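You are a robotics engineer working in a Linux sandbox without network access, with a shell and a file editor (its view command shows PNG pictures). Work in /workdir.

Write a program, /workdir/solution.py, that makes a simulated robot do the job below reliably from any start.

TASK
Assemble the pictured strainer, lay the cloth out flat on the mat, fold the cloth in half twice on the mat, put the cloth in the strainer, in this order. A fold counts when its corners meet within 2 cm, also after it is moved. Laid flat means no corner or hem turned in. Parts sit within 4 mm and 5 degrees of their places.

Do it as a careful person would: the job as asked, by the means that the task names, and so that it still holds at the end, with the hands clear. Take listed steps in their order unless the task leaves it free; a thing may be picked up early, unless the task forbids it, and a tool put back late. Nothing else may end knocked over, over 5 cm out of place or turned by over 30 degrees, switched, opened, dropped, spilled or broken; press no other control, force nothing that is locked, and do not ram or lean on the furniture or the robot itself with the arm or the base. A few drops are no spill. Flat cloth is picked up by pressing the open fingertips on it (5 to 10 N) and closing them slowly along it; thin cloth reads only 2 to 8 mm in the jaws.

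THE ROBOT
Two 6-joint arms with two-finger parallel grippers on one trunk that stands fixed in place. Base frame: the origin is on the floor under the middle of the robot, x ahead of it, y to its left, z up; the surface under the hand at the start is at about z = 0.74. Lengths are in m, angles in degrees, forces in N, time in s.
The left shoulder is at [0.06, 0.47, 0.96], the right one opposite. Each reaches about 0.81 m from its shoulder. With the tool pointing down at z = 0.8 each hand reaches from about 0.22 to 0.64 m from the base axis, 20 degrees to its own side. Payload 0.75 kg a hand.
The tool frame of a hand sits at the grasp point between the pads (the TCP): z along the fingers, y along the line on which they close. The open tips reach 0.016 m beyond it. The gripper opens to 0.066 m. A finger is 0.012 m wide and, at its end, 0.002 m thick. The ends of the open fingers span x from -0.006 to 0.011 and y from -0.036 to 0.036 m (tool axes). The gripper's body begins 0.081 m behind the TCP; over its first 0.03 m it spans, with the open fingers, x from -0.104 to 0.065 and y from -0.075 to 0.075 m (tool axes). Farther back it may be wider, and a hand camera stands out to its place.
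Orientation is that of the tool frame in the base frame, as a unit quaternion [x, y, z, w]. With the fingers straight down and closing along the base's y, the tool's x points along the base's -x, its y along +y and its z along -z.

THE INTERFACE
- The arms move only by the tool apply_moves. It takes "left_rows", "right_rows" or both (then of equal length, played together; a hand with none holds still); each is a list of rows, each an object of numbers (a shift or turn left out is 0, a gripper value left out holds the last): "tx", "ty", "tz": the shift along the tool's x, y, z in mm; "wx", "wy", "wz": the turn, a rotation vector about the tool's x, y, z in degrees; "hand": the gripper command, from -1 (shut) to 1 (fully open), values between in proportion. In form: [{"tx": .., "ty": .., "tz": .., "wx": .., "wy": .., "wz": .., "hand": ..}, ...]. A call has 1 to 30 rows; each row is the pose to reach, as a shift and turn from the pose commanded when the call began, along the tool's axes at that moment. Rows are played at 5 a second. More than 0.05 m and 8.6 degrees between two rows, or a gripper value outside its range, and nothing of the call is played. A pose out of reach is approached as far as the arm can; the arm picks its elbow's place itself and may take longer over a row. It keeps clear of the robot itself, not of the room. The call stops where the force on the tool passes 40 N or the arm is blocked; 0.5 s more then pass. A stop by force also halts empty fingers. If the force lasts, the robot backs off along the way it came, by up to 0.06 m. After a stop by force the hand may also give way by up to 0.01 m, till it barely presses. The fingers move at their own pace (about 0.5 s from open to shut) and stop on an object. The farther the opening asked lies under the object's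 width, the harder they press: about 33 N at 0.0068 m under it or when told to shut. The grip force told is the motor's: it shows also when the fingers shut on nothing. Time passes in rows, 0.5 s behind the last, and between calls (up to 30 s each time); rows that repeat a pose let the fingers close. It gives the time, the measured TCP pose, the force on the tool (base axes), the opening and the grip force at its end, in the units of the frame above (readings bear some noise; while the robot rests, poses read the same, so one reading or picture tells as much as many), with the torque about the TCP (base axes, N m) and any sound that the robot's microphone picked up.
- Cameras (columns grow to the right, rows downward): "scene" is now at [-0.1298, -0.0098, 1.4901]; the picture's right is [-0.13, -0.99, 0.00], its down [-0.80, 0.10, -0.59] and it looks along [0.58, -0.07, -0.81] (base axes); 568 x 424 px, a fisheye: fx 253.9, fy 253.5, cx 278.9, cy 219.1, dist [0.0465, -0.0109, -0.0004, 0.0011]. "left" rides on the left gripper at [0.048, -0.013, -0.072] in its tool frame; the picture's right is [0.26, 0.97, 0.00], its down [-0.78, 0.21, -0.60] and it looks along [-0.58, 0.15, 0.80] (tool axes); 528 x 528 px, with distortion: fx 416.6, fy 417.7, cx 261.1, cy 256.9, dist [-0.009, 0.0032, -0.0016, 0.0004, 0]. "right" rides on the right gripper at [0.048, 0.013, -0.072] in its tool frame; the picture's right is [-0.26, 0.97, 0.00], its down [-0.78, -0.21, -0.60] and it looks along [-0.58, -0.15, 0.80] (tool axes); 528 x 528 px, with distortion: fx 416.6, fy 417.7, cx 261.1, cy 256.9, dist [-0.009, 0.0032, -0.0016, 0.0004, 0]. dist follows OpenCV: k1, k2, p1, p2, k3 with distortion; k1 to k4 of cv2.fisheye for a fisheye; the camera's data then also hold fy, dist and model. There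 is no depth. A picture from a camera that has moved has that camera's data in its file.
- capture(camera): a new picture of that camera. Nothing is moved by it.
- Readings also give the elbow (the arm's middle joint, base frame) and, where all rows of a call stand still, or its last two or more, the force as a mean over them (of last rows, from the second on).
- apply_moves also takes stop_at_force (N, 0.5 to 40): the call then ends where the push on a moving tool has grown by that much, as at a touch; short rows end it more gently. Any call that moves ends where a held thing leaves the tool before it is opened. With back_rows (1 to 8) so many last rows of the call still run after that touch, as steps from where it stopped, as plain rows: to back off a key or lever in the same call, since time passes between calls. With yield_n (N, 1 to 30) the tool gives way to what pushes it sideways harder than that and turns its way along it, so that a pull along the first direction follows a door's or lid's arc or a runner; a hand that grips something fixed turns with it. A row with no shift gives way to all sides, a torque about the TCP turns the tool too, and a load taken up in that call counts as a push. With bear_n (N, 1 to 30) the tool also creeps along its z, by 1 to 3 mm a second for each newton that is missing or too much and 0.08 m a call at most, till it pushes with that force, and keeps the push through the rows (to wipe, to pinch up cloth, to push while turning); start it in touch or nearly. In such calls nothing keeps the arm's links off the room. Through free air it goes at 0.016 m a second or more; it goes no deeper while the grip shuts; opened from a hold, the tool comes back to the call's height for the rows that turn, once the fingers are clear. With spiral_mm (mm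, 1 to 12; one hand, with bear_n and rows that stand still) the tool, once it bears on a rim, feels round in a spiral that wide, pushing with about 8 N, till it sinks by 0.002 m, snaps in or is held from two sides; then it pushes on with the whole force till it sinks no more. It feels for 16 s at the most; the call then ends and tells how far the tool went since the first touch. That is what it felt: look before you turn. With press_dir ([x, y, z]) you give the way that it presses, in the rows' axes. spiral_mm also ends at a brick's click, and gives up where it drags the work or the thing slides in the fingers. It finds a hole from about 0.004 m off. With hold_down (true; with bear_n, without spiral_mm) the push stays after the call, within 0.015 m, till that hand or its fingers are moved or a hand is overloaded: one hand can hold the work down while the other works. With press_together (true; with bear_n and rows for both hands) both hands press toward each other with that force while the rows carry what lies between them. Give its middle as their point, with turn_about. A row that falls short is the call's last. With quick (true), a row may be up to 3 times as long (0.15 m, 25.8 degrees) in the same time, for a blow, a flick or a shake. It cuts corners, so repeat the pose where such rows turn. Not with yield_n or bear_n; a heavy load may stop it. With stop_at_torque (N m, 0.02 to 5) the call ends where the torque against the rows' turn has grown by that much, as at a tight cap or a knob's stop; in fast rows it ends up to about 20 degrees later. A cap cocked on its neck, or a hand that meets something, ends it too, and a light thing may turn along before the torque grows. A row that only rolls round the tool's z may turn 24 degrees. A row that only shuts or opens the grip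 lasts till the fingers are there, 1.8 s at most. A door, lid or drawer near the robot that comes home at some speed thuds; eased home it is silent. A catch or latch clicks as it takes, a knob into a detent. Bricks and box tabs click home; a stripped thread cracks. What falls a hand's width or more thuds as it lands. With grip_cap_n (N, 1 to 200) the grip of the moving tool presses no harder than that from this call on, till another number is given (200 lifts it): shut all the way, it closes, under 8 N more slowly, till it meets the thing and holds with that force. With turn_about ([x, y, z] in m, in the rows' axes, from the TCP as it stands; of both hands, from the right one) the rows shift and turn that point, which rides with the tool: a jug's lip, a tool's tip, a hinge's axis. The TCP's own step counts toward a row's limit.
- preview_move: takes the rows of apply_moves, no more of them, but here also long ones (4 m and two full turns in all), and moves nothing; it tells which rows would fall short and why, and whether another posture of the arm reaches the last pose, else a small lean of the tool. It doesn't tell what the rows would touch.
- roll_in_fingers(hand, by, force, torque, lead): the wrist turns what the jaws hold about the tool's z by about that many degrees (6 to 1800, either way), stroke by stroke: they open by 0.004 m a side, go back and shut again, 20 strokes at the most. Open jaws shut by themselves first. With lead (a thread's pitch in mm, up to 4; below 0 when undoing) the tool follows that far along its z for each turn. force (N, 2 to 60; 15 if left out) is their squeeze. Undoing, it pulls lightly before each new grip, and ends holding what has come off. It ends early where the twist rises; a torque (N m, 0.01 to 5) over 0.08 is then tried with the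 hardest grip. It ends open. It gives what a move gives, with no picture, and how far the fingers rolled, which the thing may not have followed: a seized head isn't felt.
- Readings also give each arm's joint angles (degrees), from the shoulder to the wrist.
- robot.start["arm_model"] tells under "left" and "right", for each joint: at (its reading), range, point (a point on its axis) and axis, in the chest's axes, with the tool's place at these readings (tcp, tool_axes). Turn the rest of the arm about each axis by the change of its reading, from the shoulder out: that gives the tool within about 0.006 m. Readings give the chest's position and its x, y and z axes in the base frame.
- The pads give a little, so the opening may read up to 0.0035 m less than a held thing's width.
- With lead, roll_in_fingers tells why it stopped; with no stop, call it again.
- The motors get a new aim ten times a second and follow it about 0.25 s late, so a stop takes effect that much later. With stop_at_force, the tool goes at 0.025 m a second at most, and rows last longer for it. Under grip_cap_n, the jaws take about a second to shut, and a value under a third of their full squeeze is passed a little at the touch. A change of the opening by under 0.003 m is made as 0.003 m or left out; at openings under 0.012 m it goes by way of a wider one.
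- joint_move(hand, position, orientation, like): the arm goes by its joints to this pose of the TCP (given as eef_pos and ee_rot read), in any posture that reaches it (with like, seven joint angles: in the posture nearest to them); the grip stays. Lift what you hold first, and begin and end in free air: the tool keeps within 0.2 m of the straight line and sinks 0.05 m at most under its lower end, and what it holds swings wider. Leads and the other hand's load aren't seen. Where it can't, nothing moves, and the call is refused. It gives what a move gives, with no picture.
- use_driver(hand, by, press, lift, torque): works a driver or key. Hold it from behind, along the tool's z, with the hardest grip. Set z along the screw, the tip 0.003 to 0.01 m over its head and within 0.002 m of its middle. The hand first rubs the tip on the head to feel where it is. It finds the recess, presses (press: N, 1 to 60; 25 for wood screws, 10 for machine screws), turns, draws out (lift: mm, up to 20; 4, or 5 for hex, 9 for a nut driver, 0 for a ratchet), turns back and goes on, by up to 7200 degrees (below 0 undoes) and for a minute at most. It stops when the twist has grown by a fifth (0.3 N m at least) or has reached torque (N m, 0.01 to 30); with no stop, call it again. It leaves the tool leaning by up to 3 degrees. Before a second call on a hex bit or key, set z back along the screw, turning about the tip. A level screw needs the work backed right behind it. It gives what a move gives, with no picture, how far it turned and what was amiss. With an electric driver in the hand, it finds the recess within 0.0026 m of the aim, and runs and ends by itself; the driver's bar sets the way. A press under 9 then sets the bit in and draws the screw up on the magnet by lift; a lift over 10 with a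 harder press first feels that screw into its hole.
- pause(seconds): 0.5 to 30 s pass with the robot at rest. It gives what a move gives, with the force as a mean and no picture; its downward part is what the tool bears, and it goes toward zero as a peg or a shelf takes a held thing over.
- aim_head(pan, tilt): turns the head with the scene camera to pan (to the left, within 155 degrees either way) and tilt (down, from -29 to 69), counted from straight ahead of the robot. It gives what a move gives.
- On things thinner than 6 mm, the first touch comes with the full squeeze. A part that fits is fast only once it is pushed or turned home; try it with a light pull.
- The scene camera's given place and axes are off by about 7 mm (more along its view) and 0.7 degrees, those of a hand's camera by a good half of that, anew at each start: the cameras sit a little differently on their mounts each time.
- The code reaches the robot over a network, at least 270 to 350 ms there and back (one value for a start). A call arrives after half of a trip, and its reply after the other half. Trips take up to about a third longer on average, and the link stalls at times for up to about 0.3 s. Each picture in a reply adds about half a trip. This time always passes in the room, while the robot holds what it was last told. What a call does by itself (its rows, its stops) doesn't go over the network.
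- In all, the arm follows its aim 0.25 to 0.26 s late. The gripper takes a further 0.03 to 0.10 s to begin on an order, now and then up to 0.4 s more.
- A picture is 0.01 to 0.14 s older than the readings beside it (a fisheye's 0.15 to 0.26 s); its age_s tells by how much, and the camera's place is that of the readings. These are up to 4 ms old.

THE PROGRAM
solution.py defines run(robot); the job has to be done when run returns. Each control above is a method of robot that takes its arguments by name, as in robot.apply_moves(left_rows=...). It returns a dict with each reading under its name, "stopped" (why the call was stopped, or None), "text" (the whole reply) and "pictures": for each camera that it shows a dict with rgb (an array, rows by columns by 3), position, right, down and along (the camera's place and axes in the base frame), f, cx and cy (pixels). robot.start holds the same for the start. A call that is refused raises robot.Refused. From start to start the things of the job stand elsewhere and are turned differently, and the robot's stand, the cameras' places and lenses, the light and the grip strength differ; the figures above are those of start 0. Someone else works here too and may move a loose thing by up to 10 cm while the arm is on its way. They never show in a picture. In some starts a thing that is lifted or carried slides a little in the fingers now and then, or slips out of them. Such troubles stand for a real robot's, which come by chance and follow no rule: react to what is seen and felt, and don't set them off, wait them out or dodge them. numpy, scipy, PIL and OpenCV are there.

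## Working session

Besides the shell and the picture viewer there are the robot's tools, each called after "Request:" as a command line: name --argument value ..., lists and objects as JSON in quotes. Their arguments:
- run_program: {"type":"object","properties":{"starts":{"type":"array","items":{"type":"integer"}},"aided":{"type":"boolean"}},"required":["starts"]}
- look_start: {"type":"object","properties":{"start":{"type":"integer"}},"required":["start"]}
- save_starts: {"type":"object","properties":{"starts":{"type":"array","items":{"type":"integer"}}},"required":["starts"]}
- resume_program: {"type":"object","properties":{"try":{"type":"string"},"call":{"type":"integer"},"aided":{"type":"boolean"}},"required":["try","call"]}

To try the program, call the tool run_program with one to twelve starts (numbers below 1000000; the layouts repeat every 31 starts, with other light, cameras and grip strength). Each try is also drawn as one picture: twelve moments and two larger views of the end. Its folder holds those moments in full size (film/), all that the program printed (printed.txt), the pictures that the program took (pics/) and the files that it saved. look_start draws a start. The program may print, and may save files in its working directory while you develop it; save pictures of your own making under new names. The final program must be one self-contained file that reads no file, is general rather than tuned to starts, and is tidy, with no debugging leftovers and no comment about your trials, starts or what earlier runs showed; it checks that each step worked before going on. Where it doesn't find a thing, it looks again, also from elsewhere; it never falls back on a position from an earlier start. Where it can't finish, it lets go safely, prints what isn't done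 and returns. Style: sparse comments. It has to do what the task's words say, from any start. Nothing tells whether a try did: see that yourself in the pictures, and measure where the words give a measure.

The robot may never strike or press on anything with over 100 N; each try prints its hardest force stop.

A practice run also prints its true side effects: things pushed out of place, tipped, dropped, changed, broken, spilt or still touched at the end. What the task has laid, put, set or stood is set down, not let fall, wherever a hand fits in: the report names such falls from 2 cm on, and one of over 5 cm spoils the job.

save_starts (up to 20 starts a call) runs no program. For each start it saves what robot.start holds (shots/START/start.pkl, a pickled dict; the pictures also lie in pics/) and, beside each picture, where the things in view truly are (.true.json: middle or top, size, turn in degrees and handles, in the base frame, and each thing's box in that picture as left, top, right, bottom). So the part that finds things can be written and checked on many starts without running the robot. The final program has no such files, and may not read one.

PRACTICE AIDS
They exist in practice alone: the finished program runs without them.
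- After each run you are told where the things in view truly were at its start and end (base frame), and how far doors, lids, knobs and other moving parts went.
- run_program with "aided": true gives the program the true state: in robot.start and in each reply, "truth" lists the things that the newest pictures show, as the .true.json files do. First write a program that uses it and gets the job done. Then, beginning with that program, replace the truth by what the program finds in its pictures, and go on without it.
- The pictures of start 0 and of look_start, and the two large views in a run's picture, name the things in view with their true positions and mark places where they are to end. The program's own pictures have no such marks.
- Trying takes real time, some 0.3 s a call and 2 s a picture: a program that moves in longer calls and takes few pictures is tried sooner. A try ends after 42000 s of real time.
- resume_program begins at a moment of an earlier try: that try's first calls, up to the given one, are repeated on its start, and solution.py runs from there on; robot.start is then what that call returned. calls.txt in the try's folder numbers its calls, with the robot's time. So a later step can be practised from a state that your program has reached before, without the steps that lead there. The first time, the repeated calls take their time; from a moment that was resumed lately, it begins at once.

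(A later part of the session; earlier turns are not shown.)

View /workdir/v/a.png

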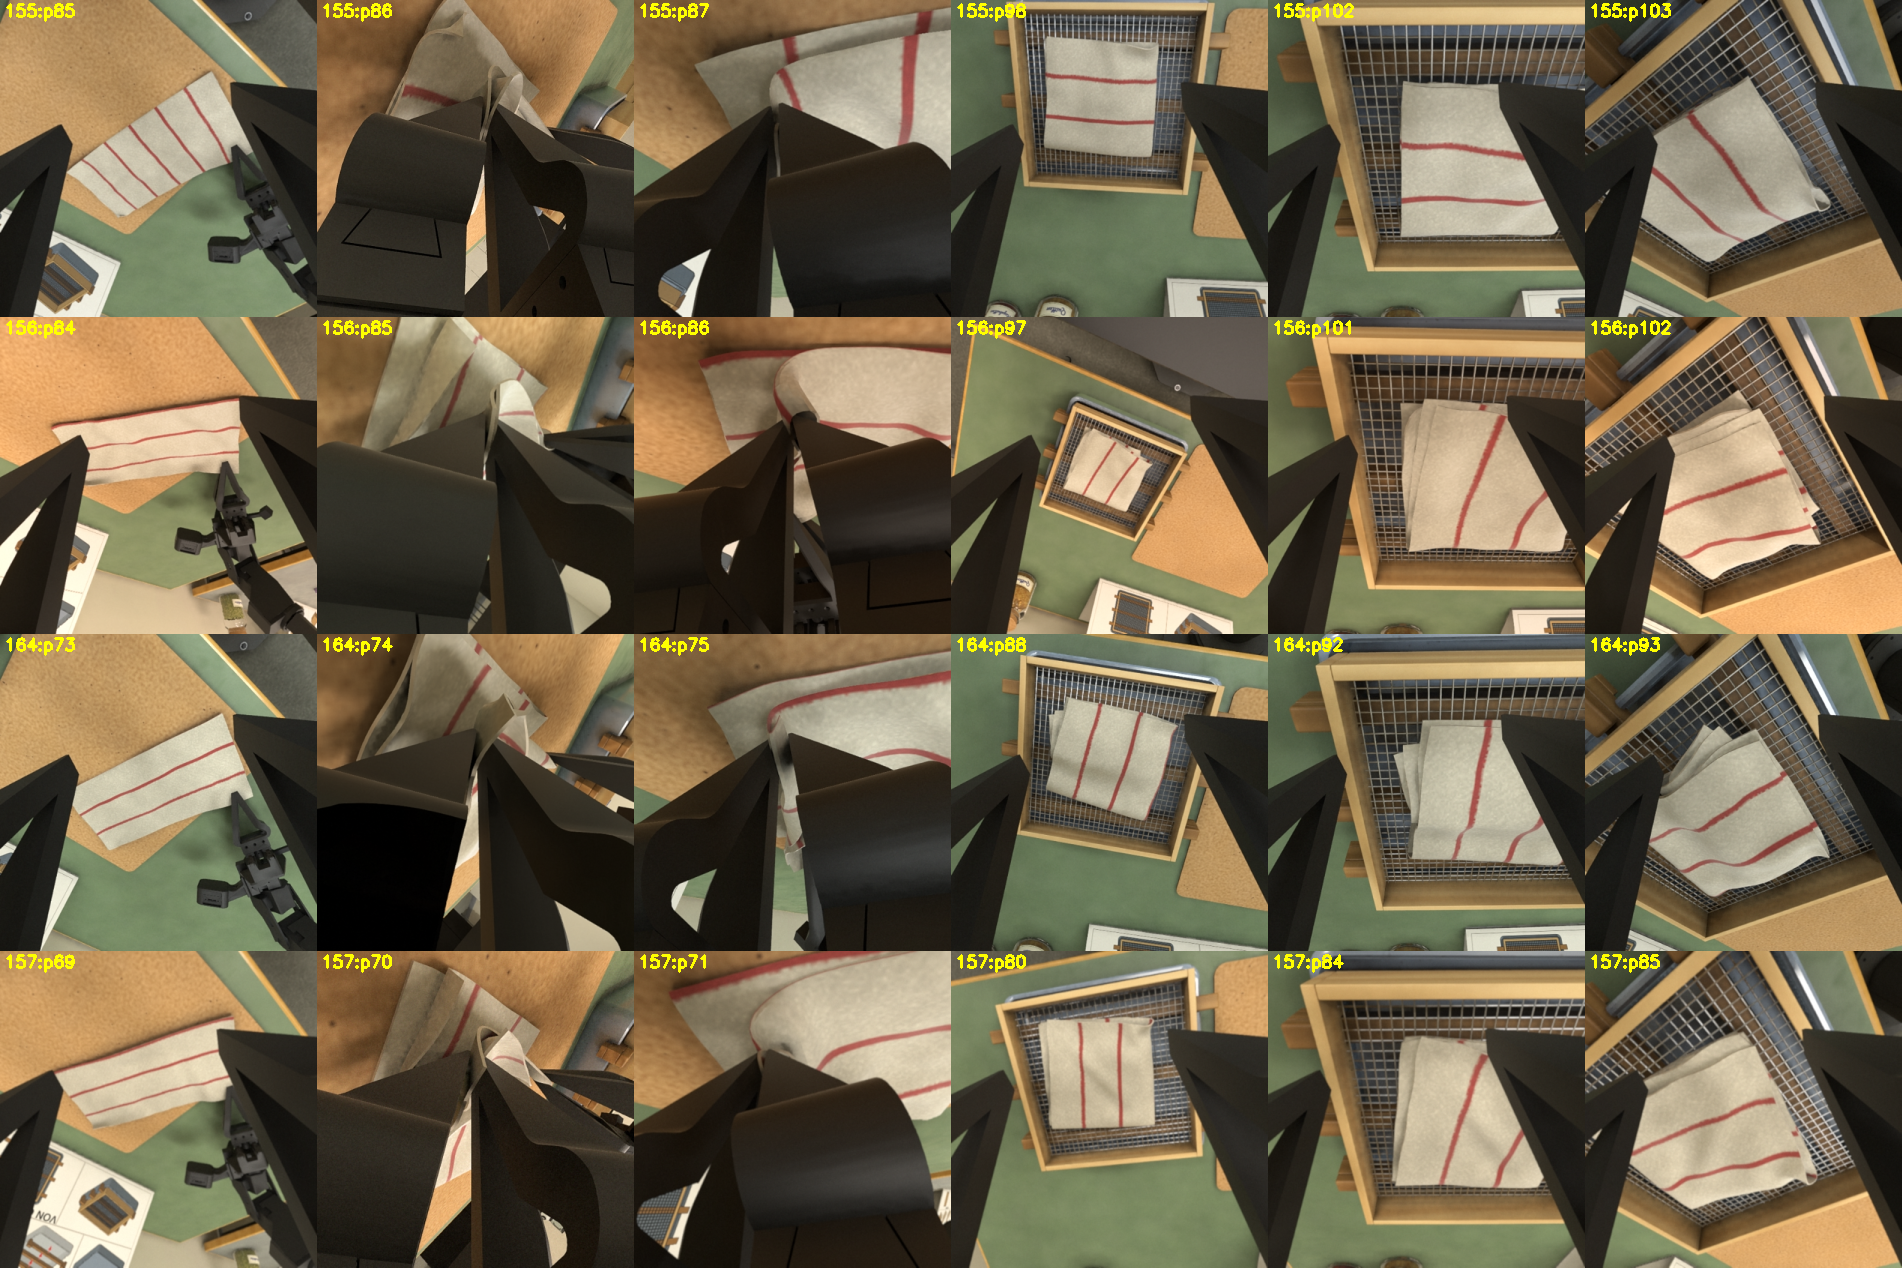

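```bash
cd /workdir && ls && wc -l src/* && cat src/78_fold.py
```

```text
QUEUE
an1.py
an10.py
an11.py
an12.py
an13.py
an14.py
an15.py
an16.py
an17.py
an18.py
an19.py
an2.py
an20.py
an21.py
an22.py
an23.py
an24.py
an25.py
an26.py
an27.py
an28.py
an29.py
an3.py
an30.py
an31.py
an32.py
an4.py
an40.py
an41.py
an42.py
an43.py
an44.py
an45.py
an46.py
an47.py
an48.py
an49.py
an5.py
an50.py
an51.py
an52.py
an53.py
an54.py
an55.py
an56.py
an57.py
an58.py
an59.py
an6.py
an60.py
an61.py
an62.py
an63.py
an64.py
an65.py
an66.py
an67.py
an68.py
an7.py
an8.py
an9.py
ba.py
bb.sh
build.py
calls.py
cv1.py
dd.sh
draw
dry.py
dry10.py
dry11.py
dry12.py
dry2.py
dry3.py
dry4.py
dry5.py
dry6.py
dry7.py
dry8.py
dry9.py
ds.py
ds2.py
ed.py
exp
fit1.py
fit2.py
fl.sh
geo.py
held
kin.py
lg.sh
lint.py
mkset.py
mont.py
pics
pl.py
pp.py
pq.py
pv.py
replay.py
rr.sh
runs
set
shots
show_truth.py
snap.py
solution.py
sp.py
src
src_v008
src_v009
src_v018
src_v019
src_v020
src_v022
src_v023
src_v024
src_v025
src_v026
src_v033
src_v034
src_v036
src_v037
src_v039
src_v041
src_v043
src_v053
src_v055
src_v056
src_v058
src_v059
src_v060
start0
state
sumr.py
sv.py
t1.py
t10.py
t11.py
t12.py
t2.py
t3.py
t4.py
t5.py
t6.py
t7.py
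t8.py
t9.py
t_rails.py
v
x_base.py
zc.py
   212 src/10_core.py
   143 src/15_shapes.py
   378 src/20_arm.py
   138 src/30_calibration.py
   161 src/40_parts.py
   452 src/50_assembly.py
   188 src/60_cloth_vision.py
   345 src/70_cloth.py
   285 src/75_spread.py
   424 src/78_fold.py
   264 src/85_dbg.py
    41 src/90_main.py
  3031 total


# ---------------------------------------------------------------- folding and stowing the cloth

HALF_SIDE, PLEAT = 0.138, 0.015
# A pinch takes only the top layer, so layers are clamped from the side: how far along and in from their corner, and what the jaws then read.
INSET, BITE = 0.03, 0.024
TWO_LAYERS, FOUR_LAYERS = 0.002, 0.0033
# The lower fingertip's way at the mat's edge: how far inward, how high above the table, and the opening.
SETTING = [(-0.03, 0.15, 0.046), (-0.003, 0.012, 0.046), (0, 0, 0.046)]
SHUTTING = [(0.004 * s, 0.006 + 0.009 * s, 0.046 * (1 - s)) for s in (0, 0.3, 0.6, 0.8, 1)]
# Where the other hand may bear on the cloth to push it there: how far along and in from the clamp.
PUSHES = np.array([(0.026, 0.08), (0.024, 0.092), (0.022, 0.105), (0.022, 0.115), (0.01, 0.115)])
Push = collections.namedtuple('Push', 'origin shift swing offsets')
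# The hands' routes, and for each a point where an edge of the lower half should be, with the way out across it.
Turnover = collections.namedtuple('Turnover', 'routes edges')
OPEN_FINGERS = Shape([[(-12, -48, -30), (12, 48, 16)]], None, spacing=15)
# Lean, pitch and skew of a hand that reaches in from its side.
ATTITUDES = np.array(list(itertools.product(range(10, 61, 5), range(-20, 41, 5), range(-45, 46, 5))), float)
ARC = np.array([0.08, 0.19, 0.32, 0.46, 0.6, 0.74, 0.87, 0.975, 1])


def landing(end, way, length, drag, bow=0):
    """A way for the fingertips that lays hanging cloth down so that it trails behind them; late on it bows out to the right."""
    s = np.linspace(0, 1, 8)[:, None]
    path = end - way * (length + drag) * (1 - s) + UP * (length - 0.004) * (1 - 0.25 * s - 0.75 * s ** 2.5)
    path += np.cross(way, UP) * bow * np.sin(np.pi * s ** 2)
    return [path[0] + UP * 0.03, *path]


def arc(first, last):
    return first + (last - first) * ARC[:, None] + np.sin(np.pi * ARC)[:, None] * UP * 0.105


def sideways(arm, point, roll, lean, pitch, skew):
    """The pose of a hand that reaches in from its side, with the fingers above each other, rolled over away from the robot."""
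    R = spin(-arm.side * skew) @ tool_down(0, lean, -90 * arm.side) @ turn(-UP * arm.side * np.radians(roll)) @ turn([0, np.radians(pitch), 0])
    return pose(point - R[:, 2] * TIP, R)


def finger_at(arm, tip, width, lean, skew):
    """The sideways pose in which the lower fingertip is at tip."""
    T = sideways(arm, tip, 0, lean, 0, skew)
    return shifted(T, T[:3, 1] * np.sign(T[2, 1]) * (width / 2 + 0.002))


def open_hand_gap(T, other):
    ends = apply(other.tool(), [[0, y * (other.width / 2 + 0.003), TIP] for y in (1, -1)])
    return min(hand_gap(T, other.tool()), OPEN_FINGERS.distance(T, ends))


def edge_offset(view, point, way, limit):
    """How far beyond the point on the mat, going that way, the cloth ends; at most limit either way."""
    offsets = np.arange(-limit, limit, 0.0005)
    pale = view.sample(paleness(view), view.project(at(point, MAT_TOP + 0.003) + np.outer(offsets, way)))
    return offsets[np.argmax(np.cumsum(pale - 0.2))]


def is_folded(sight, times, ease):
    """Whether the footprint is that of the cloth folded once or twice with its edges together, give or take ease."""
    if not sight.found:
        return False
    _, sides, stray = sight.rectangle(0.5)
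    dbg('folded?', times, sight.area, np.round(sides * 1000), stray)  # DBG
    short, long = np.sort(sides).reshape(2, 2)
    if times == 1:
        return np.abs(short - 0.1375).max() < 0.0095 + ease and np.abs(long - 0.277).max() < 0.016 + ease and stray < 0.0155 + ease
    return np.abs(sides - 0.1405).max() < 0.0125 + ease and stray < 0.0135 + ease


class Laundry(Spreading):
    def __init__(self, rig, mat, sieve):
        super().__init__(rig, mat, sieve)
        # The strip's open near corner lies by the mat's left edge, and its far end in both arms' reach.
        self.strip_heading = -9 - 140 * self.middle[1]
        self.strip_place = self.middle + [-0.008, MAT_HALF - 0.012 - (spin(self.strip_heading) @ [INSET - HALF_SIDE, HALF_SIDE / 2, 0])[1], 0]
        self.packet_place = self.middle + [-0.085, MAT_HALF - 0.085, 0]
        # Where the free corners of the folded cloth were left.
        self.loose = None
        self.last_seen = None

    def see(self, place, radius):
        self.last_seen = self.find(place, radius)
        dbg_layers('seen', self)  # DBG
        return self.last_seen

    def find_strainer(self):
        rig, known = self.rig, self.sieve
        for lean in (-18, 0):
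            views = rig.look_at(rig.right, known[:3, 3] + UP * 0.036, 0, lean, 0.38, -0.2)
            seen = find_sieve(views, known[:3, 3], known[2, 3]) if views else None
            if seen is not None:
                dbg('strainer', mm(difference(seen, known)))  # DBG
                self.note_strainer(pose(seen[:3, 3], spin(wrap(heading(seen[:, 0]) - heading(known[:, 0]), 90)) @ known[:3, :3]))
                return True
        return False

    # ------------------------------------------------------------ sliding and clamping

    def sliding_route(self, arm, spot, place, swing, yaw):
        """Cost and poses that draw the open fingertips from the spot to the place, turning them by swing."""
        poses, cost, lean, joints = [], 0, 0, None
        for share in np.linspace(0, 1, 3 + int(abs(swing) / 25)):
            for lean in sorted(range(-48, 49, 4), key=lambda a: abs(a) + 0.5 * abs(a - lean)):
                T = standing(at(spot + (place - spot) * share ** (1 + abs(swing) / 90), MAT_TOP + 0.004), tool_down(yaw + swing * share, lean), 0)
                q = arm.reach(T, margin=3)
                if (q is not None and (joints is None or np.abs(q - joints).max() < 1) and self.crowding(T) < 0.5
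                        and all(open_hand_gap(T, other) > 0.008 for other in self.rig.holding)):
                    break
            else:
                return np.inf, arm, None
            poses, cost, joints = poses + [T], cost + abs(lean), q
        return cost, arm, poses

    def slide(self, origin, shift, swing, offsets=np.zeros((1, 3))):
        """Shift the folded cloth and turn it about the origin, with a free hand at the first of the offsets that it reaches."""
        for offset in offsets:
            options = (self.sliding_route(arm, origin + offset, origin + shift + spin(swing) @ offset, swing, yaw)
                       for arm in self.rig.arms if arm not in self.rig.holding for yaw in range(0, 360, 20))
            for cost, arm, poses in sorted(options, key=lambda option: option[0]):
                if poses and self.way_up({arm: poses[0]}) and self.way_up({arm: poses[-1]}):
                    dbg('slide', arm.name, cost, offset, shift, swing, np.round(poses[-1][:3, 0], 1))  # DBG
                    return self.drag({arm: poses}, FULL_OPEN)
        return False

    def scoop_route(self, quad, inset, overlap, radius=np.inf):
        """Poses that set the left hand's lower finger on the table beside the mat, inset from the cloth's near left corner, and shut the hand.

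        Also returns the hand's skew, and the slide that makes the cloth overlap the finger, on a curve of that radius.
        """
        arm, out, along = self.rig.left, self.mat[:3, 1], unit(quad[3] - quad[0])
        rim, inward, wanted = quad[0] + along * inset, spin(-90) @ along, np.degrees(0.028 / radius) - heading(along)
        for lean, skew in sorted(itertools.product((55, 50, 45), range(0, 36, 5)), key=lambda a: abs(a[1] - wanted) - 3 * a[0]):
            gap = (MAT_HALF + 0.003 + 0.007 * np.sin(np.radians(skew)) - (rim - self.middle) @ out) / (-inward @ out)
            poses = [finger_at(arm, at(rim + inward * (depth - gap), TABLE + z), width, lean, skew) for depth, z, width in SETTING + SHUTTING]
            if all(arm.reach(T, margin=2) is not None and self.crowding(T) < 0.9 for T in poses):
                dbg('scoop', lean, skew, wanted, gap, tips(poses[-1]), np.degrees(arm.reach(poses[-1], margin=2)).round())  # DBG
                length = gap + overlap
                return poses, skew, Push(rim, -inward * length, -np.degrees(length / radius), PUSHES @ [along, inward])
        raise Failed('the hand does not reach the mat\'s edge')

    def squeeze(self, route, marks):
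        arm = self.rig.left
        path = self.rig.lines({arm: route}, 0.05)[arm]
        return self.rig.play({arm: path}, {arm: np.interp(np.linspace(0, len(marks) - 1, len(path)), range(len(marks)), [mark[2] for mark in marks])})

    def back_out(self, route):
        rig = self.rig
        rig.holding = [arm for arm in rig.holding if arm is rig.right]
        self.squeeze(route[-2:len(SETTING) - 1:-1], SHUTTING[-2::-1])
        rig.move(rig.left, shifted(route[len(SETTING)], [0, 0.045, 0.004]), step=0.012)

    def scoop(self, route, push, least):
        """The right hand slides the cloth off the mat's edge onto the left one's lower finger. That hand shuts, and keeps what reads as all layers.

        Returns its picture from before it shut, or None.
        """
        rig, left = self.rig, self.rig.left
        rig.go({left: route[0]}, SETTING[0][2])
        rig.move(left, route[1], step=0.02)
        rig.settle([left], 0.001, 0.7, 3)
        rig.holding = [left]
        done = rig.move(left, route[2], step=0.004) and rig.move(left, route[2], force=-3 * UP)
        dbg('set', mm(difference(left.tool(), route[2])), dbg_lower_tip(left))  # DBG
        done = done and self.slide(*push)
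        dbg_layers('pushed', self)  # DBG
        view = rig.look(left)
        done = done and self.squeeze(route[len(SETTING):], SHUTTING) and left.width > least
        dbg_layers('clamped', self); dbg_bite(self, left)  # DBG
        return view if done else self.back_out(route)

    def rolling_route(self, arm, start, points, rolls, leans, skews):
        """Sideways poses through the points, as near to the wanted attitudes as the arm and the strainer allow, or None."""
        poses, attitude, joints = [], np.array([leans[0], 0, skews[0]]), arm.reach(start, margin=-3)
        for point, roll, lean, skew in zip(points, rolls, leans, skews):
            costs = np.abs(ATTITUDES - [lean, 0, skew]).sum(1) + ((ATTITUDES - attitude) ** 2).sum(1) / 25
            for attitude in ATTITUDES[np.argsort(costs)[:700]]:
                T = sideways(arm, point, roll, *attitude)
                q = arm.reach(T, margin=2) if self.crowding(T) < 0.7 else None
                if q is not None and q[4] > 0.3 and (joints is None or np.abs(q - joints).max() < 1.3):
                    break
            else:
                dbg('no side pose', arm.name, point, roll)  # DBG
                return None
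            dbg('side', arm.name, point, int(roll), attitude, np.degrees(q).round()) if os.environ.get('LEGS') else None  # DBG
            poses, joints = poses + [T], q
        return poses

    def unclamp(self, arm, route):
        """Open a little on the way to the first pose, draw the fingers out to the second, and rise through the rest."""
        rig = self.rig
        dbg_layers('laid', self)  # DBG
        rig.holding = []
        path = rig.lines({arm: route[:1]}, 0.003)[arm]
        rig.play({arm: path}, {arm: np.linspace(0, 0.016, len(path) + 1)[1:]})
        dbg_layers('opened', self)  # DBG
        rig.move(arm, route[1], step=0.008)
        rig.move(arm, *route[2:], step=0.018)
        dbg_layers('released', self)  # DBG

    # ------------------------------------------------------------ first fold

    def fold_once(self, sight, strip):
        """Lift the cloth by a pleat in each hand, so that both halves hang, and lay it down with the fold toward the robot."""
        rig, quad = self.rig, sight.rectangle()[0]
        ends = [near + unit(far - near) * min(norm(far - near) / 2, HALF_SIDE) for near, far in (quad[[0, 3]], quad[[1, 2]])]
        along, middle = unit(ends[0] - ends[1]), np.mean(ends, 0)
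        pinches = {arm: Pinch(end - along * arm.side * 0.025, heading(along) + 90, 0.04) for arm, end in zip(rig.arms, ends)}
        path = landing(strip - AWAY * (SIDE / 4 - PLEAT) + UP * 0.009, -AWAY, HALF_SIDE - PLEAT, 0.025)
        path = [middle + UP * 0.04, *np.linspace(at(middle, path[0][2]), path[0], 4), *path[1:]]
        swings = np.clip((np.arange(len(path)) - 1) / 3, 0, 1) * wrap(90 - heading(along))
        routes = {arm: [p + spin(s) @ (pinch.spot - middle) for p, s in zip(path, swings)] for arm, pinch in pinches.items()}
        turns = dict.fromkeys(pinches, swings)
        poses = self.choose(pinches, routes, turns)[1]
        if not poses:
            raise Failed('the hands do not reach across the cloth')
        dbg_mark(self, quad)  # DBG
        if not (self.pinch(pinches, poses) and self.carry(part(routes, 0, 2), step=0.018) and self.carry(part(routes, 2, 5), part(turns, 2, 5), 0.018)):
            return False
        rig.rest(0.8)
        dbg_layers('lifted', self)  # DBG
        return self.lay(part(routes, 5), -AWAY, SWEEP)

    # ------------------------------------------------------------ second fold

    def strip_errors(self, quad):
        """How far the strip must be shifted and turned to lie in its place, with the fold to the right."""
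        lengthwise = max(quad[0] + quad[3] - quad[1] - quad[2], quad[2] + quad[3] - quad[0] - quad[1], key=norm)
        return at(self.strip_place - quad.mean(0), 0), (self.strip_heading - heading(lengthwise) + 45) % 180 - 45

    def turn_strip(self, sight):
        quad = sight.quad()
        middle, (shift, swing) = quad.mean(0), self.strip_errors(quad)
        shares = np.linspace(0, 1, int(abs(swing) / 15) + 3)
        dbg('turn strip', mm(shift), swing)  # DBG
        for length in np.copysign(0.075, swing - 25) * np.array([1, -1]):
            offset = spin(self.strip_heading - swing) @ [length, -0.025, 0]
            with contextlib.suppress(Failed):
                return self.draw({self.rig.left: middle - offset, self.rig.right: middle + offset}, middle + np.outer(shares, shift), swing * shares)
        return self.slide(middle, shift, swing)

    def corner_route(self, start, skew, end, along):
        """Poses that roll the corner in the left hand over along the strip and lay it down at the end, and then take the hand away."""
        last, s = at(end, MAT_TOP + 0.016), np.minimum(ARC / ARC[-2], 1)
        away = [last + spin(90) @ along * out + UP * z for out, z in ((-0.003, 0.005), (0.026, 0.006), (0.032, 0.03), (0.032, 0.07), (0.032, 0.11))]
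        leans, skews = [60] * 6 + [55, 50, 50, 50, 50, 45, 40, 35], skew - 2 * (skew + heading(along)) * np.r_[s, [1] * 5]
        # Just before the end, the hand turns its camera toward the far hem.
        skews[len(ARC) - 3:len(ARC) - 1] -= [10, 20]
        for roll in (180, 165, 150):
            rolls = roll * np.r_[s + 0.08 * np.sin(2 * np.pi * s), 1, 1, 0.9, 0.8, 0.7]
            route = self.rolling_route(self.rig.left, start, [*arc(tips(start), last), *away], rolls, leans, skews)
            if route:
                dbg('turnover', roll, int(skews[-1]), -90 - int(heading(route[-6][:3, 2])), int(norm(upright(route[-6])[0])), last)  # DBG
                return route
        raise Failed('the hands do not reach across the cloth')

    def pinch_fold(self, view, expected, skew):
        """While the left hand holds its corner, the right one pinches the hem by the fold. Returns how both are to turn the cloth over."""
        (left, right), sight = self.rig.arms, self.look(expected.mean(0), 0.17)
        if not sight.found:
            return None
        quad, held = sight.fitted(expected), left.tool(left.goal)
        clamp, along = tips(held), unit(quad[2] + quad[3] - quad[0] - quad[1])
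        out = spin(90) @ along
        hem, width = INSET + edge_offset(view, clamp - along * INSET - out * 0.005, -along, 0.009), (clamp - quad[1]) @ out
        travel, spot = along * (2 * HALF_SIDE - 2 * hem), clamp + along * (0.025 - hem) + out * (0.016 - width)
        dbg('pulled', mm(quad - [0, self.middle[1], 0])[:, :2].tolist(), mm(quad[1] - expected[1])[:2], mm([along, out] @ (clamp - quad[1])), heading(expected[3] - expected[0]), heading(along)); dbg_cloth('pulled', self)  # DBG
        dbg('hem', hem, 'width', width)  # DBG
        if abs(width - 0.116) > 0.014:
            return None
        route = self.corner_route(held, skew, clamp + travel - out * 0.004, along)
        pinches = {right: Pinch(spot, heading(along), 0.034, 0.014, slack=15, creep=0.005)}
        points = arc(at(spot, MAT_TOP + 0.013), at(spot + travel, MAT_TOP + 0.014))
        # Taut cloth leaves the lower half alone, but it must be slack when it is let go.
        points[-1] += out * 0.006
        poses = self.choose(pinches, {right: points})[1]
        planned = poses and self.pinch(pinches, poses) and self.plan({right: right.tool(right.goal)}, {right: points})[1]
        dbg_layers('both', self)  # DBG
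        edges = {left: (clamp + travel + along * (hem + 0.003) - out * 0.015, along), right: (clamp + travel + along * 0.01 - out * width, -out)}
        return planned and Turnover({left: route} | planned, edges)

    def turn_over(self, routes, edges):
        """Stop just short of the end, where each hand's camera finds an edge of the lower half, and come down on that."""
        rig, (left, right), last = self.rig, self.rig.arms, len(ARC) - 1
        if not (rig.follow(part(routes, 0, last), 0.014) and left.width > EMPTY):
            return False
        shift = sum(way * edge_offset(rig.look(arm), point, way, 0.015) for arm, (point, way) in edges.items())
        dbg('aim', [mm([shift @ way]) for _, way in edges.values()]); dbg_layers('hover', self)  # DBG
        routes = {arm: [shifted(T, shift) for T in route[last:]] for arm, route in routes.items()}
        if not rig.follow(part(routes, 0, 1), 0.01):
            return False
        rig.settle(rig.arms, 0.002, 1, 1)
        dbg_layers('over', self)  # DBG
        rig.play({right: [right.goal] * 3}, {right: [0.01, 0.02, 0.03]})
        T = routes[right][0]
        rig.move(right, standing(at(tips(T), MAT_TOP + 0.005), T[:3, :3], 0.03), step=0.004, force=-3 * UP)
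        self.unclamp(left, routes[left][1:])
        self.withdraw([right])
        return True

    def fold_again(self, sight, least):
        """Clamp the strip's open near corner, pinch the other near corner, and lay both on the far ones."""
        quad, turnover = sight.quad(), None
        clamp, skew, push = self.scoop_route(quad, INSET, 0.013, 0.2)
        view = self.scoop(clamp, push, least)
        if not view:
            return False
        with contextlib.suppress(Failed):
            turnover = self.pinch_fold(view, push.origin + push.shift + (quad - push.origin) @ spin(push.swing).T, skew)
        return self.turn_over(*turnover) if turnover else self.back_out(clamp)

    def pat(self, sight, arm, corner, slide=0):
        """Press the stack of free corners down, and slide it inward, which unrolls the lowest."""
        quad = sight.quad()
        outward = unit(quad[corner] - quad.mean(0))
        return self.smooth({arm: Pinch(quad[corner] - outward * (0.02 + slide), heading(outward), 0, -slide, slack=90, press=5)}, 0.013)

    def fold_twice(self, sight, ease):
        """Returns the sight of the folded cloth, or None if it has to be laid flat again."""
        strip = self.place - AWAY * 0.03
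        done = self.attempt(self.fold_once, sight, strip)
        sight = self.see(strip, 0.17 if done else 0.19)
        self.loose, tolerance = sight.quad()[3] if done else None, 0.8
        for rounds in range(7):
            if not is_folded(sight, 1, max(ease, 0.003) if rounds else ease):
                break
            shift, swing = self.strip_errors(sight.quad())
            dbg('strip errors', mm(shift), swing)  # DBG
            if max(abs(shift[0]) / 0.015, abs(shift[1] - 0.002 * swing) / 0.009, abs(swing) / 5) < tolerance:
                done, tolerance = self.attempt(self.fold_again, sight, TWO_LAYERS - ease / 20), 0.6
                sight = self.see(sight.middle + toward(self.strip_heading) * 0.068 + [0, 0.02, 0], 0.12) if done else self.see(sight.middle, 0.17)
            else:
                self.attempt(self.turn_strip, sight)
                sight, tolerance = self.see(self.strip_place, 0.17), tolerance + 0.2
            self.loose = sight.quad()[3]
        if sight.area > 0.36:
            return None
        self.attempt(self.pat, sight, self.rig.left, 3)
        return self.see(sight.middle, 0.12)

    # ------------------------------------------------------------ stowing

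    def ways_into_sieve(self, start, skew, inset):
        """The left hand's route that hangs the cloth up with its free corners to the right, and the right hand's that takes it there into the sieve."""
        (left, right), first, aloft = self.rig.arms, tips(start), np.array([0.43, 0.04, 1.0])
        s = np.linspace(0, 1, 7)[1:]
        up = self.rolling_route(left, start, first + (aloft - first) * np.c_[s ** 2, s ** 2, s], 90 * s ** 2, 55 - 35 * s, skew * (1 - s))
        if not up:
            raise Failed('the hand does not get the cloth up')
        taken = sideways(right, apply(up[-1], [inset - BITE, 0, TIP + 0.015]), 90, 55, 0, 0)
        held = spin(wrap(heading(self.sieve[:, 0]), 90)) @ [INSET - SIDE / 4, BITE - SIDE / 4, 0]
        path = landing(self.sieve[:3, 3] + held * 1.05 + UP * (MESH_HEIGHT + 0.018), unit(held), 0.157, 0.02, 0.03)
        points = [*np.linspace(tips(taken), path[0] + UP * 0.02, 5)[1:], *path[1:]]
        points += [path[-1] + (0, y, z) for y, z in ((0.002, 0.004), (-0.022, 0.016), (-0.028, 0.04), (-0.028, 0.11))]
        s = np.clip(np.arange(1, len(points) + 1) / 4, 0, 1)
        down = self.rolling_route(right, taken, points, 90 - 90 * s, 55 - 15 * s, -15 * s)
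        if not down:
            raise Failed('the hand does not reach into the strainer')
        dbg('leans', [int(norm(upright(T)[0])) for T in up + down], int(heading(down[-5][:3, 2])), hand_gap(up[-1], taken))  # DBG
        return up, [taken, *down]

    def hand_over(self, taken, least):
        rig, (left, right) = self.rig, self.rig.arms
        rig.go({right: backed(taken, 0.06)})
        rig.settle(rig.arms, 0.002, 1, 2)
        dbg_layers('offered', self); dbg_bite(self, left)  # DBG
        if not (rig.move(right, taken, step=0.012) and rig.grip([right], 0) and right.width > least):
            dbg_layers('missed', self)  # DBG
            rig.grip([right], FULL_OPEN)
            rig.move(right, backed(taken, 0.06))
            rig.park(right)
            return False
        dbg_layers('clamped', self); dbg_bite(self, right)  # DBG
        rig.holding = [right]
        rig.grip([left], 0.03)
        rig.move(left, shifted(left.tool(left.goal), [0, 0.04, 0.04]), step=0.015)
        rig.park(left)
        return True

    def lift_into_sieve(self, sight, least):
        """Clamp the cloth by its stack of free corners, pass it to the right hand, and lay it into the sieve."""
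        rig, inset = self.rig, 0.046
        clamp, skew, push = self.scoop_route(sight.quad(), inset, 0.016)
        up, down = self.ways_into_sieve(clamp[-1], skew, inset)
        if not self.scoop(clamp, push, least):
            return False
        rig.park(rig.right)
        if not (rig.move(rig.left, *up, step=0.018) and self.hand_over(down[0], least) and rig.move(rig.right, *down[1:5], step=0.018)):
            return False
        rig.rest(0.8)
        dbg_layers('hung', self)  # DBG
        if not (self.has_cloth() and rig.move(rig.right, *down[5:-4], step=0.016) and self.has_cloth()):
            return False
        self.unclamp(rig.right, down[-4:])
        return True

    def stow(self, sight, ease):
        """Bring the folded cloth to the mat's left edge, free corners first, and lift it into the sieve. True if it was let go there."""
        tolerance = 0.8
        for rounds in range(8):
            quad = sight.quad()
            middle, self.loose = quad.mean(0), min(quad, key=lambda p: norm(p - self.loose))
            if not is_folded(sight, 2, max(ease, 0.003) if rounds else ease):
                return False
            shift, swing = at(self.packet_place - middle, 0), wrap(135 - heading(self.loose - middle))
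            dbg('packet errors', mm(shift), swing)  # DBG
            if max(norm(shift) / 0.013, abs(swing) / 7) < tolerance:
                if self.attempt(self.lift_into_sieve, sight, FOUR_LAYERS - ease / 20):
                    return True
                tolerance = 0.6
            elif self.attempt(self.slide, middle, shift, swing):
                self.loose, middle, tolerance = self.packet_place + spin(swing) @ (self.loose - middle), self.packet_place, tolerance + 0.2
            sight = self.see(middle, 0.12)
        return False

    def lies_in_sieve(self):
        sight = self.see(self.sieve[:3, 3], 0.12)
        is_folded(sight, 2, 0)  # DBG
        if square_distance(self.sieve, sight.outline).max() < 0.108:
            self.attempt(self.pat, sight, self.rig.right, 1, 0.012)
            sight = self.see(self.sieve[:3, 3], 0.12)
            [self.rig.look_at(self.rig.right, sight.quad()[1] + [0.015, 0.015, 0.004], yaw, 0, 0.16, -0.2) for yaw in (15, 70)]  # DBG
        dbg('in sieve', square_distance(self.sieve, sight.outline).max(), sight.area, is_folded(sight, 2, 0))  # DBG
        return square_distance(self.sieve, sight.outline).max() < 0.108 and 0.19 < sight.area < 0.34
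```

```bash
cd /workdir && cat src/90_main.py src/85_dbg.py
```

```text
# ---------------------------------------------------------------- the job

STEPS = ['assemble the strainer', 'lay the cloth flat', 'fold the cloth twice', 'put the cloth in the strainer']


def do_laundry(work, done):
    """A cloth that does not come out neatly is laid flat again; each time the limits are eased a little."""
    work.last_seen = work.find()
    for ease in (0, 0.001, 0.003, 0.006, 0.02):
        del done[1:]
        ease = max(ease, DBG['ease'])  # DBG
        sight = work.spread(work.last_seen, work.loose)
        dbg_cloth('FLAT', work)  # DBG
        done.append(STEPS[1])
        work.attempt(work.find_strainer)
        sight = work.fold_twice(sight, ease)
        if sight and is_folded(sight, 2, ease):
            done.append(STEPS[2])
            work.attempt(work.find_strainer)
            if work.stow(sight, ease) and work.lies_in_sieve():
                dbg('FINISHED')  # DBG
                return done.append(STEPS[3])
        dbg('AGAIN', ease); DBG.update(limit=DBG['again'])  # DBG
    raise Failed('the cloth did not come out neatly')


def run(robot):
    rig, done = Rig(robot), []
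    try:
        mat = calibrate(rig)
        sieve = assemble(rig, mat)
        done.append(STEPS[0])
        dbg_keep(rig, mat, sieve)  # DBG
        do_laundry(Laundry(rig, mat, sieve), done)
    except (Failed, robot.Refused) as trouble:
        dbg('FAILED', traceback.format_exc())  # DBG
        print(f'Stopped because {trouble}. Not done: {", ".join(STEPS[len(done):])}.')
    with contextlib.suppress(Failed, robot.Refused):
        rig.park()

# ---- debugging (development builds only)
import pickle, time, os, traceback, gc, ctypes
LIBC = ctypes.CDLL(None); LIBC.mallopt(-3, 131072); LIBC.mallopt(-1, 131072); LIBC.mallopt(-8, 1)
DBG = dict(pics_on=True, zed=None, hems=0, limit=1500, again=0, ease=0.003, calls=[], notes=[], t=0.0, truth={}, n=0, pics=0, file=None, draw=os.environ.get('DRAW'))
P = {}
VARIANTS = {}
np.set_printoptions(suppress=True, precision=4, linewidth=200)


def dbg(*a):
    if DBG['file'] is None:
        DBG['file'] = open(os.environ.get('DBGLOG', 'dbg.txt'), 'w')
    print(f"[{DBG['n']} {DBG['t']:.0f}s p{DBG['pics']}]", *[np.round(x, 4) if isinstance(x, (float, np.ndarray)) else x for x in a], file=DBG['file'], flush=True)


def note(tag, **k):
    DBG['notes'].append((tag, DBG['n'], k))


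def dbg_view(view):
    view.index = DBG['pics']
    note('view', index=view.index, T=view.T, arm=view.arm.name if view.arm else None, cloth=DBG['truth'].get('cloth'))


def dbg_play(rig, paths, forces, last):
    if rig.stopped:
        dbg('STOPPED', rig.stopped)
    for arm in paths:
        if last:
            note('play', arm=arm.name, goal=arm.goal, q=arm.q, aim=arm.aim, way=arm.way, bias=arm.bias, n=len(paths[arm]), force=(forces or {}).get(arm), T=arm.tool(), G=arm.tool(arm.goal), width=arm.width)


def dbg_fit(pairs, T, seen, agree):
    if DBG['draw']:
        ims = {}
        for (shape, view), e in zip(pairs, seen):
            k = 3 if view.fisheye else 1.5
            if view not in ims:
                ims[view] = cv2.resize(np.ascontiguousarray(view.raw[..., ::-1]), None, fx=k, fy=k, interpolation=cv2.INTER_CUBIC)
            for pts, col in ((shape.outline(view, T)[1], (255, 0, 0)), (e[1], (0, 0, 255))):
                for u in pts:
                    cv2.circle(ims[view], tuple(int(x) for x in np.clip(((u + .5) * k - .5) * 8, -9999, 99999)), 9, col, -1, cv2.LINE_AA, 3)
        DBG['fits'] = DBG.get('fits', 0) + 1
        for view, im in ims.items():
            cv2.putText(im, f'{agree:.2f}', (5, 40), 0, 0.8, (0, 255, 255), 2)
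            cv2.imwrite(f"{DBG['draw']}/fit_{DBG['fits']:03d}_{view.index:03d}.png", im)


def mm(d):
    return np.round(np.asarray(d) * ([1000] * 3 + [57.3] * 3)[:np.shape(d)[-1]], 1)


def dbg_image(name, im):
    if DBG['draw']:
        cv2.imwrite(f"{DBG['draw']}/{name}_{DBG['pics']:03d}.png", im)


def truth(name):
    return DBG['truth'].get(name)


class Recorder:
    def __init__(s, robot):
        s.robot, s.start, s.Refused = robot, robot.start, robot.Refused
        s.keep(robot.start)

    def keep(s, r):
        DBG['t'] = r.get('time_s', DBG['t'])
        names = {t['name'] for t in r.get('truth') or []}
        for n in names:
            DBG['truth'][n] = [t for t in r['truth'] if t['name'] == n]

    def __getattr__(s, name):
        def call(**k):
            try:
                r = getattr(s.robot, name)(**k)
            except s.Refused as e:
                DBG['calls'].append((name, k, str(e))); dbg('REFUSED', name, e)
                raise
            if name == 'capture':
                gc.collect(); LIBC.malloc_trim(0)
            DBG['n'] += 1; DBG["pics"] += len(r.get("pictures", {})); s.keep(r)
            DBG['calls'].append((name, k, {a: (b if a != 'pictures' else {c: {x: y for x, y in p.items() if x != 'rgb'} for c, p in b.items()}) for a, b in r.items()}))
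            if 'sound' in r['text'] or 'heard' in r['text']:
                dbg('SOUND', [l for l in r['text'].split('\n') if 'sound' in l or 'heard' in l])
            return r
        return call


def recorded(fn):
    def run(robot):
        t0 = time.process_time()
        if not robot.start['time_s']:
            P.update(VARIANTS.get(which(robot), {})); dbg('VARIANT', P)
        try:
            fn(Recorder(robot))
        except Overtime:
            dbg('OVERTIME')
        except BaseException:
            dbg(traceback.format_exc())
            raise
        finally:
            dbg('cpu', time.process_time() - t0)
            if not os.environ.get('DBGLOG'):
                pickle.dump((robot.start, DBG['calls'], DBG['notes']), open('log.pkl', 'wb'))
    return run



def last_force(arm):
    return [c for c in DBG['calls'] if not isinstance(c[2], str)][-1][2].get(arm.name + '_ft_force')


def dbg_sight(s):
    note('sight', views=[v.index for v in s.views], centre=s.plan.points[s.plan.shape[0] // 2, s.plan.shape[1] // 2], cloth=DBG['truth'].get('cloth'))
    if DBG['draw']:
        ims = []
        for v in s.views:
            rgb, seen = s.plan.map(v, v.rgb)
            im = np.ascontiguousarray(np.uint8(np.clip(rgb * seen[..., None], 0, 255))[..., ::-1])
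            c = np.round(s.plan.cell(s.outline)).astype(int)
            im[c[:, 0], c[:, 1]] = (255, 0, 0)
            ims.append(im[::-1, ::-1])
        cv2.imwrite(f"{DBG['draw']}/sight_{DBG['pics']:03d}.png", np.hstack(ims))


SIGS = {0: (.275, .09, 1.066), 1: (.363, .208, 1.044), 2: (.418, .251, .985), 3: (.281, .069, 1.068), 4: (.328, .13, .984), 5: (.343, .087, 1.006), 6: (.333, .12, 1.039), 7: (.328, .132, 1.026), 8: (.275, .091, 1.062), 9: (.324, .144, 1.061), 10: (.336, .111, 1.033), 11: (.355, .221, 1.027), 12: (.374, .239, .985), 13: (.322, .146, 1.0), 14: (.321, .15, 1.04), 15: (.261, .126, 1.073)}


def which(robot):
    return min(SIGS, key=lambda s: norm(np.array(SIGS[s]) - robot.start['left_eef_pos']))


def true_corners(mat):
    c = np.array(truth('cloth')[0]['own_corners'])
    return apply(mat, c - truth('mat')[0]['top'])


def show(tag, mat):
    c = true_corners(mat)
    dbg(tag, 'open', truth('cloth')[0]['lies_open'], 'top', truth('cloth')[0]['top_z'], np.round((c - [0, mat[1, 3], MAT_TOP]) * 1000).astype(int).tolist(),
        'sides', np.round(norm(c - np.roll(c, -1, 0)) * 1000).astype(int))
    return c


def restore(robot):
    import zlib, base64
    states = pickle.loads(zlib.decompress(base64.b64decode(STATES)))
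    st = states[min(states, key=lambda k: abs(k - robot.start['time_s']))] if robot.start['time_s'] else states[-1 - which(robot)]
    rig = Rig.__new__(Rig)
    rig.robot, rig.stopped, rig.holding = robot, None, []
    rig.left, rig.right = rig.arms = Arm.__new__(Arm), Arm.__new__(Arm)
    rig.scene_error, rig.scene_balance = st['scene']
    for arm, name in zip(rig.arms, ('left', 'right')):
        arm.lens = (np.array([417., 417.]), np.array([261., 257.]))
        arm.__dict__.update(st['arms'][name])
    rig.rest(0.5)
    for arm in rig.arms:
        arm.goal, arm.lost = arm.q, True
    DBG['truth'] = {**st['truth'], **DBG['truth']}
    dbg('restored', st['start'])
    note('cal', mat=st['mat'], cams={a.name: (a.balance, a.fingers) for a in rig.arms} | {'scene': (rig.scene_balance, None)}, true_mat=np.array(truth('mat')[0]['top']))
    return rig, st['mat'], st['sieve']



def dbg_cloth(tag, work, pairs=None):
    if not truth('cloth'):
        return
    c = true_corners(work.mat)
    DBG['corners'] = c
    if pairs is None:
        return show(tag, work.mat)
    dbg(tag, 'open', truth('cloth')[0]['lies_open'], 'gaps', [(mm(c[a] - c[b]).round().astype(int).tolist(), int(round((c[a, 2] - MAT_TOP) * 1000))) for a, b in pairs],
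        'most', int(1000 * norm(c[:, None] - c[None]).max()), mm(c - [0, work.mat[1, 3], MAT_TOP]).round().astype(int).tolist())


def dbg_ids(work, p, count=1):
    return np.argsort(norm(true_corners(work.mat)[:, :2] - p[:2]))[:count].tolist() if truth('cloth') else [0] * count


def dbg_off(work, p):
    return int(1000 * norm(true_corners(work.mat)[:, :2] - p[:2]).min()) if truth('cloth') else -1


def dbg_widths(work):
    return [round(arm.width * 1000, 1) for arm in work.rig.arms]


class Overtime(Exception):
    pass


def dbg_time():
    if DBG['t'] > DBG['limit'] or os.path.exists('/workdir/STOP'):
        raise Overtime


def dbg_pairs(work, crease, closing):
    """Each corner on one side of the crease with the corner nearest to its mirror image."""
    if not truth('cloth'):
        return []
    c, n = true_corners(work.mat), toward(closing)
    side = (c - crease) @ n
    order = np.argsort(side)
    mirror = c - 2 * side[:, None] * n
    a, b = order[:2]; p, q = order[2:]
    return [(a, p), (b, q)] if norm(mirror[a] - c[p]) + norm(mirror[b] - c[q]) < norm(mirror[a] - c[q]) + norm(mirror[b] - c[p]) else [(a, q), (b, p)]


def dbg_flat(work):
    c = true_corners(work.mat)
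    return truth('cloth')[0]['lies_open'] >= 0.94 and norm(c - np.roll(c, -1, 0)).min() > 0.244 and np.ptp(norm(c - np.roll(c, -1, 0))) < 0.025


def dbg_mark(work, quad):
    if truth('cloth'):
        nl, nr, fr, fl = [dbg_ids(work, p)[0] for p in quad]
        DBG['zed'] = (nl, fl), (nr, fr)
        dbg_cloth('marked', work)


def dbg_layers(tag, work):
    """Held pair, free pair (top minus bottom), held minus free, heights from the bottom layer up."""
    if not truth('cloth') or not DBG['zed']:
        return dbg('Z', tag, dbg_widths(work))
    c = true_corners(work.mat)
    (hb, ht), (fb, ft) = DBG['zed']
    i = lambda v: np.round(np.asarray(v) * 1000).astype(int).tolist()
    held, free = (c[hb] + c[ht]) / 2, (c[fb] + c[ft]) / 2
    dbg('Z', tag, 'held', i(c[ht] - c[hb]), 'free', i(c[ft] - c[fb]), 'h-f', i(held - free), 'h', i(held[:2] - [work.middle[0] - MAT_HALF, work.middle[1]]),
        'z', i(c[[fb, ft, ht, hb], 2] - MAT_TOP), 'most', int(1000 * norm(c[:, None] - c[None]).max()), dbg_widths(work))


def dbg_trouble(step):
    def run(*a):
        try:
            return step(*a)
        except Overtime:
            raise
        except Exception as e:
            dbg('TROUBLE', repr(e), [f.name for f in traceback.extract_tb(e.__traceback__)][1:])
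            raise
    return run


def dbg_lower_tip(arm):
    return round(1000 * (apply(arm.tool(), [[0, y * (arm.width / 2 + 0.002), TIP] for y in (1, -1)])[:, 2].min() - TABLE), 1)


def dbg_keep(rig, mat, sieve):
    dbg('ASSEMBLED')
    if not os.environ.get('DBGLOG'):
        pickle.dump((DBG['t'], dict(start=which(rig.robot), scene=(rig.scene_error, rig.scene_balance), arms={a.name: dict(a.__dict__) for a in rig.arms},
                                    mat=mat, sieve=sieve, truth=DBG['truth'])), open('state.pkl', 'wb'))
    note('cal', mat=mat, cams={a.name: (a.balance, a.fingers) for a in rig.arms} | {'scene': (rig.scene_balance, None)}, true_mat=truth('mat') and np.array(truth('mat')[0]['top']))


def dbg_bite(work, arm):
    """The corners near the fingertips, in the tool's axes from the tips."""
    if truth('cloth'):
        c = apply(inverse(arm.tool()), true_corners(work.mat)) - [0, 0, TIP]
        dbg('bite', arm.name, np.round(c[norm(c) < 0.06] * 1000).astype(int).tolist())
```

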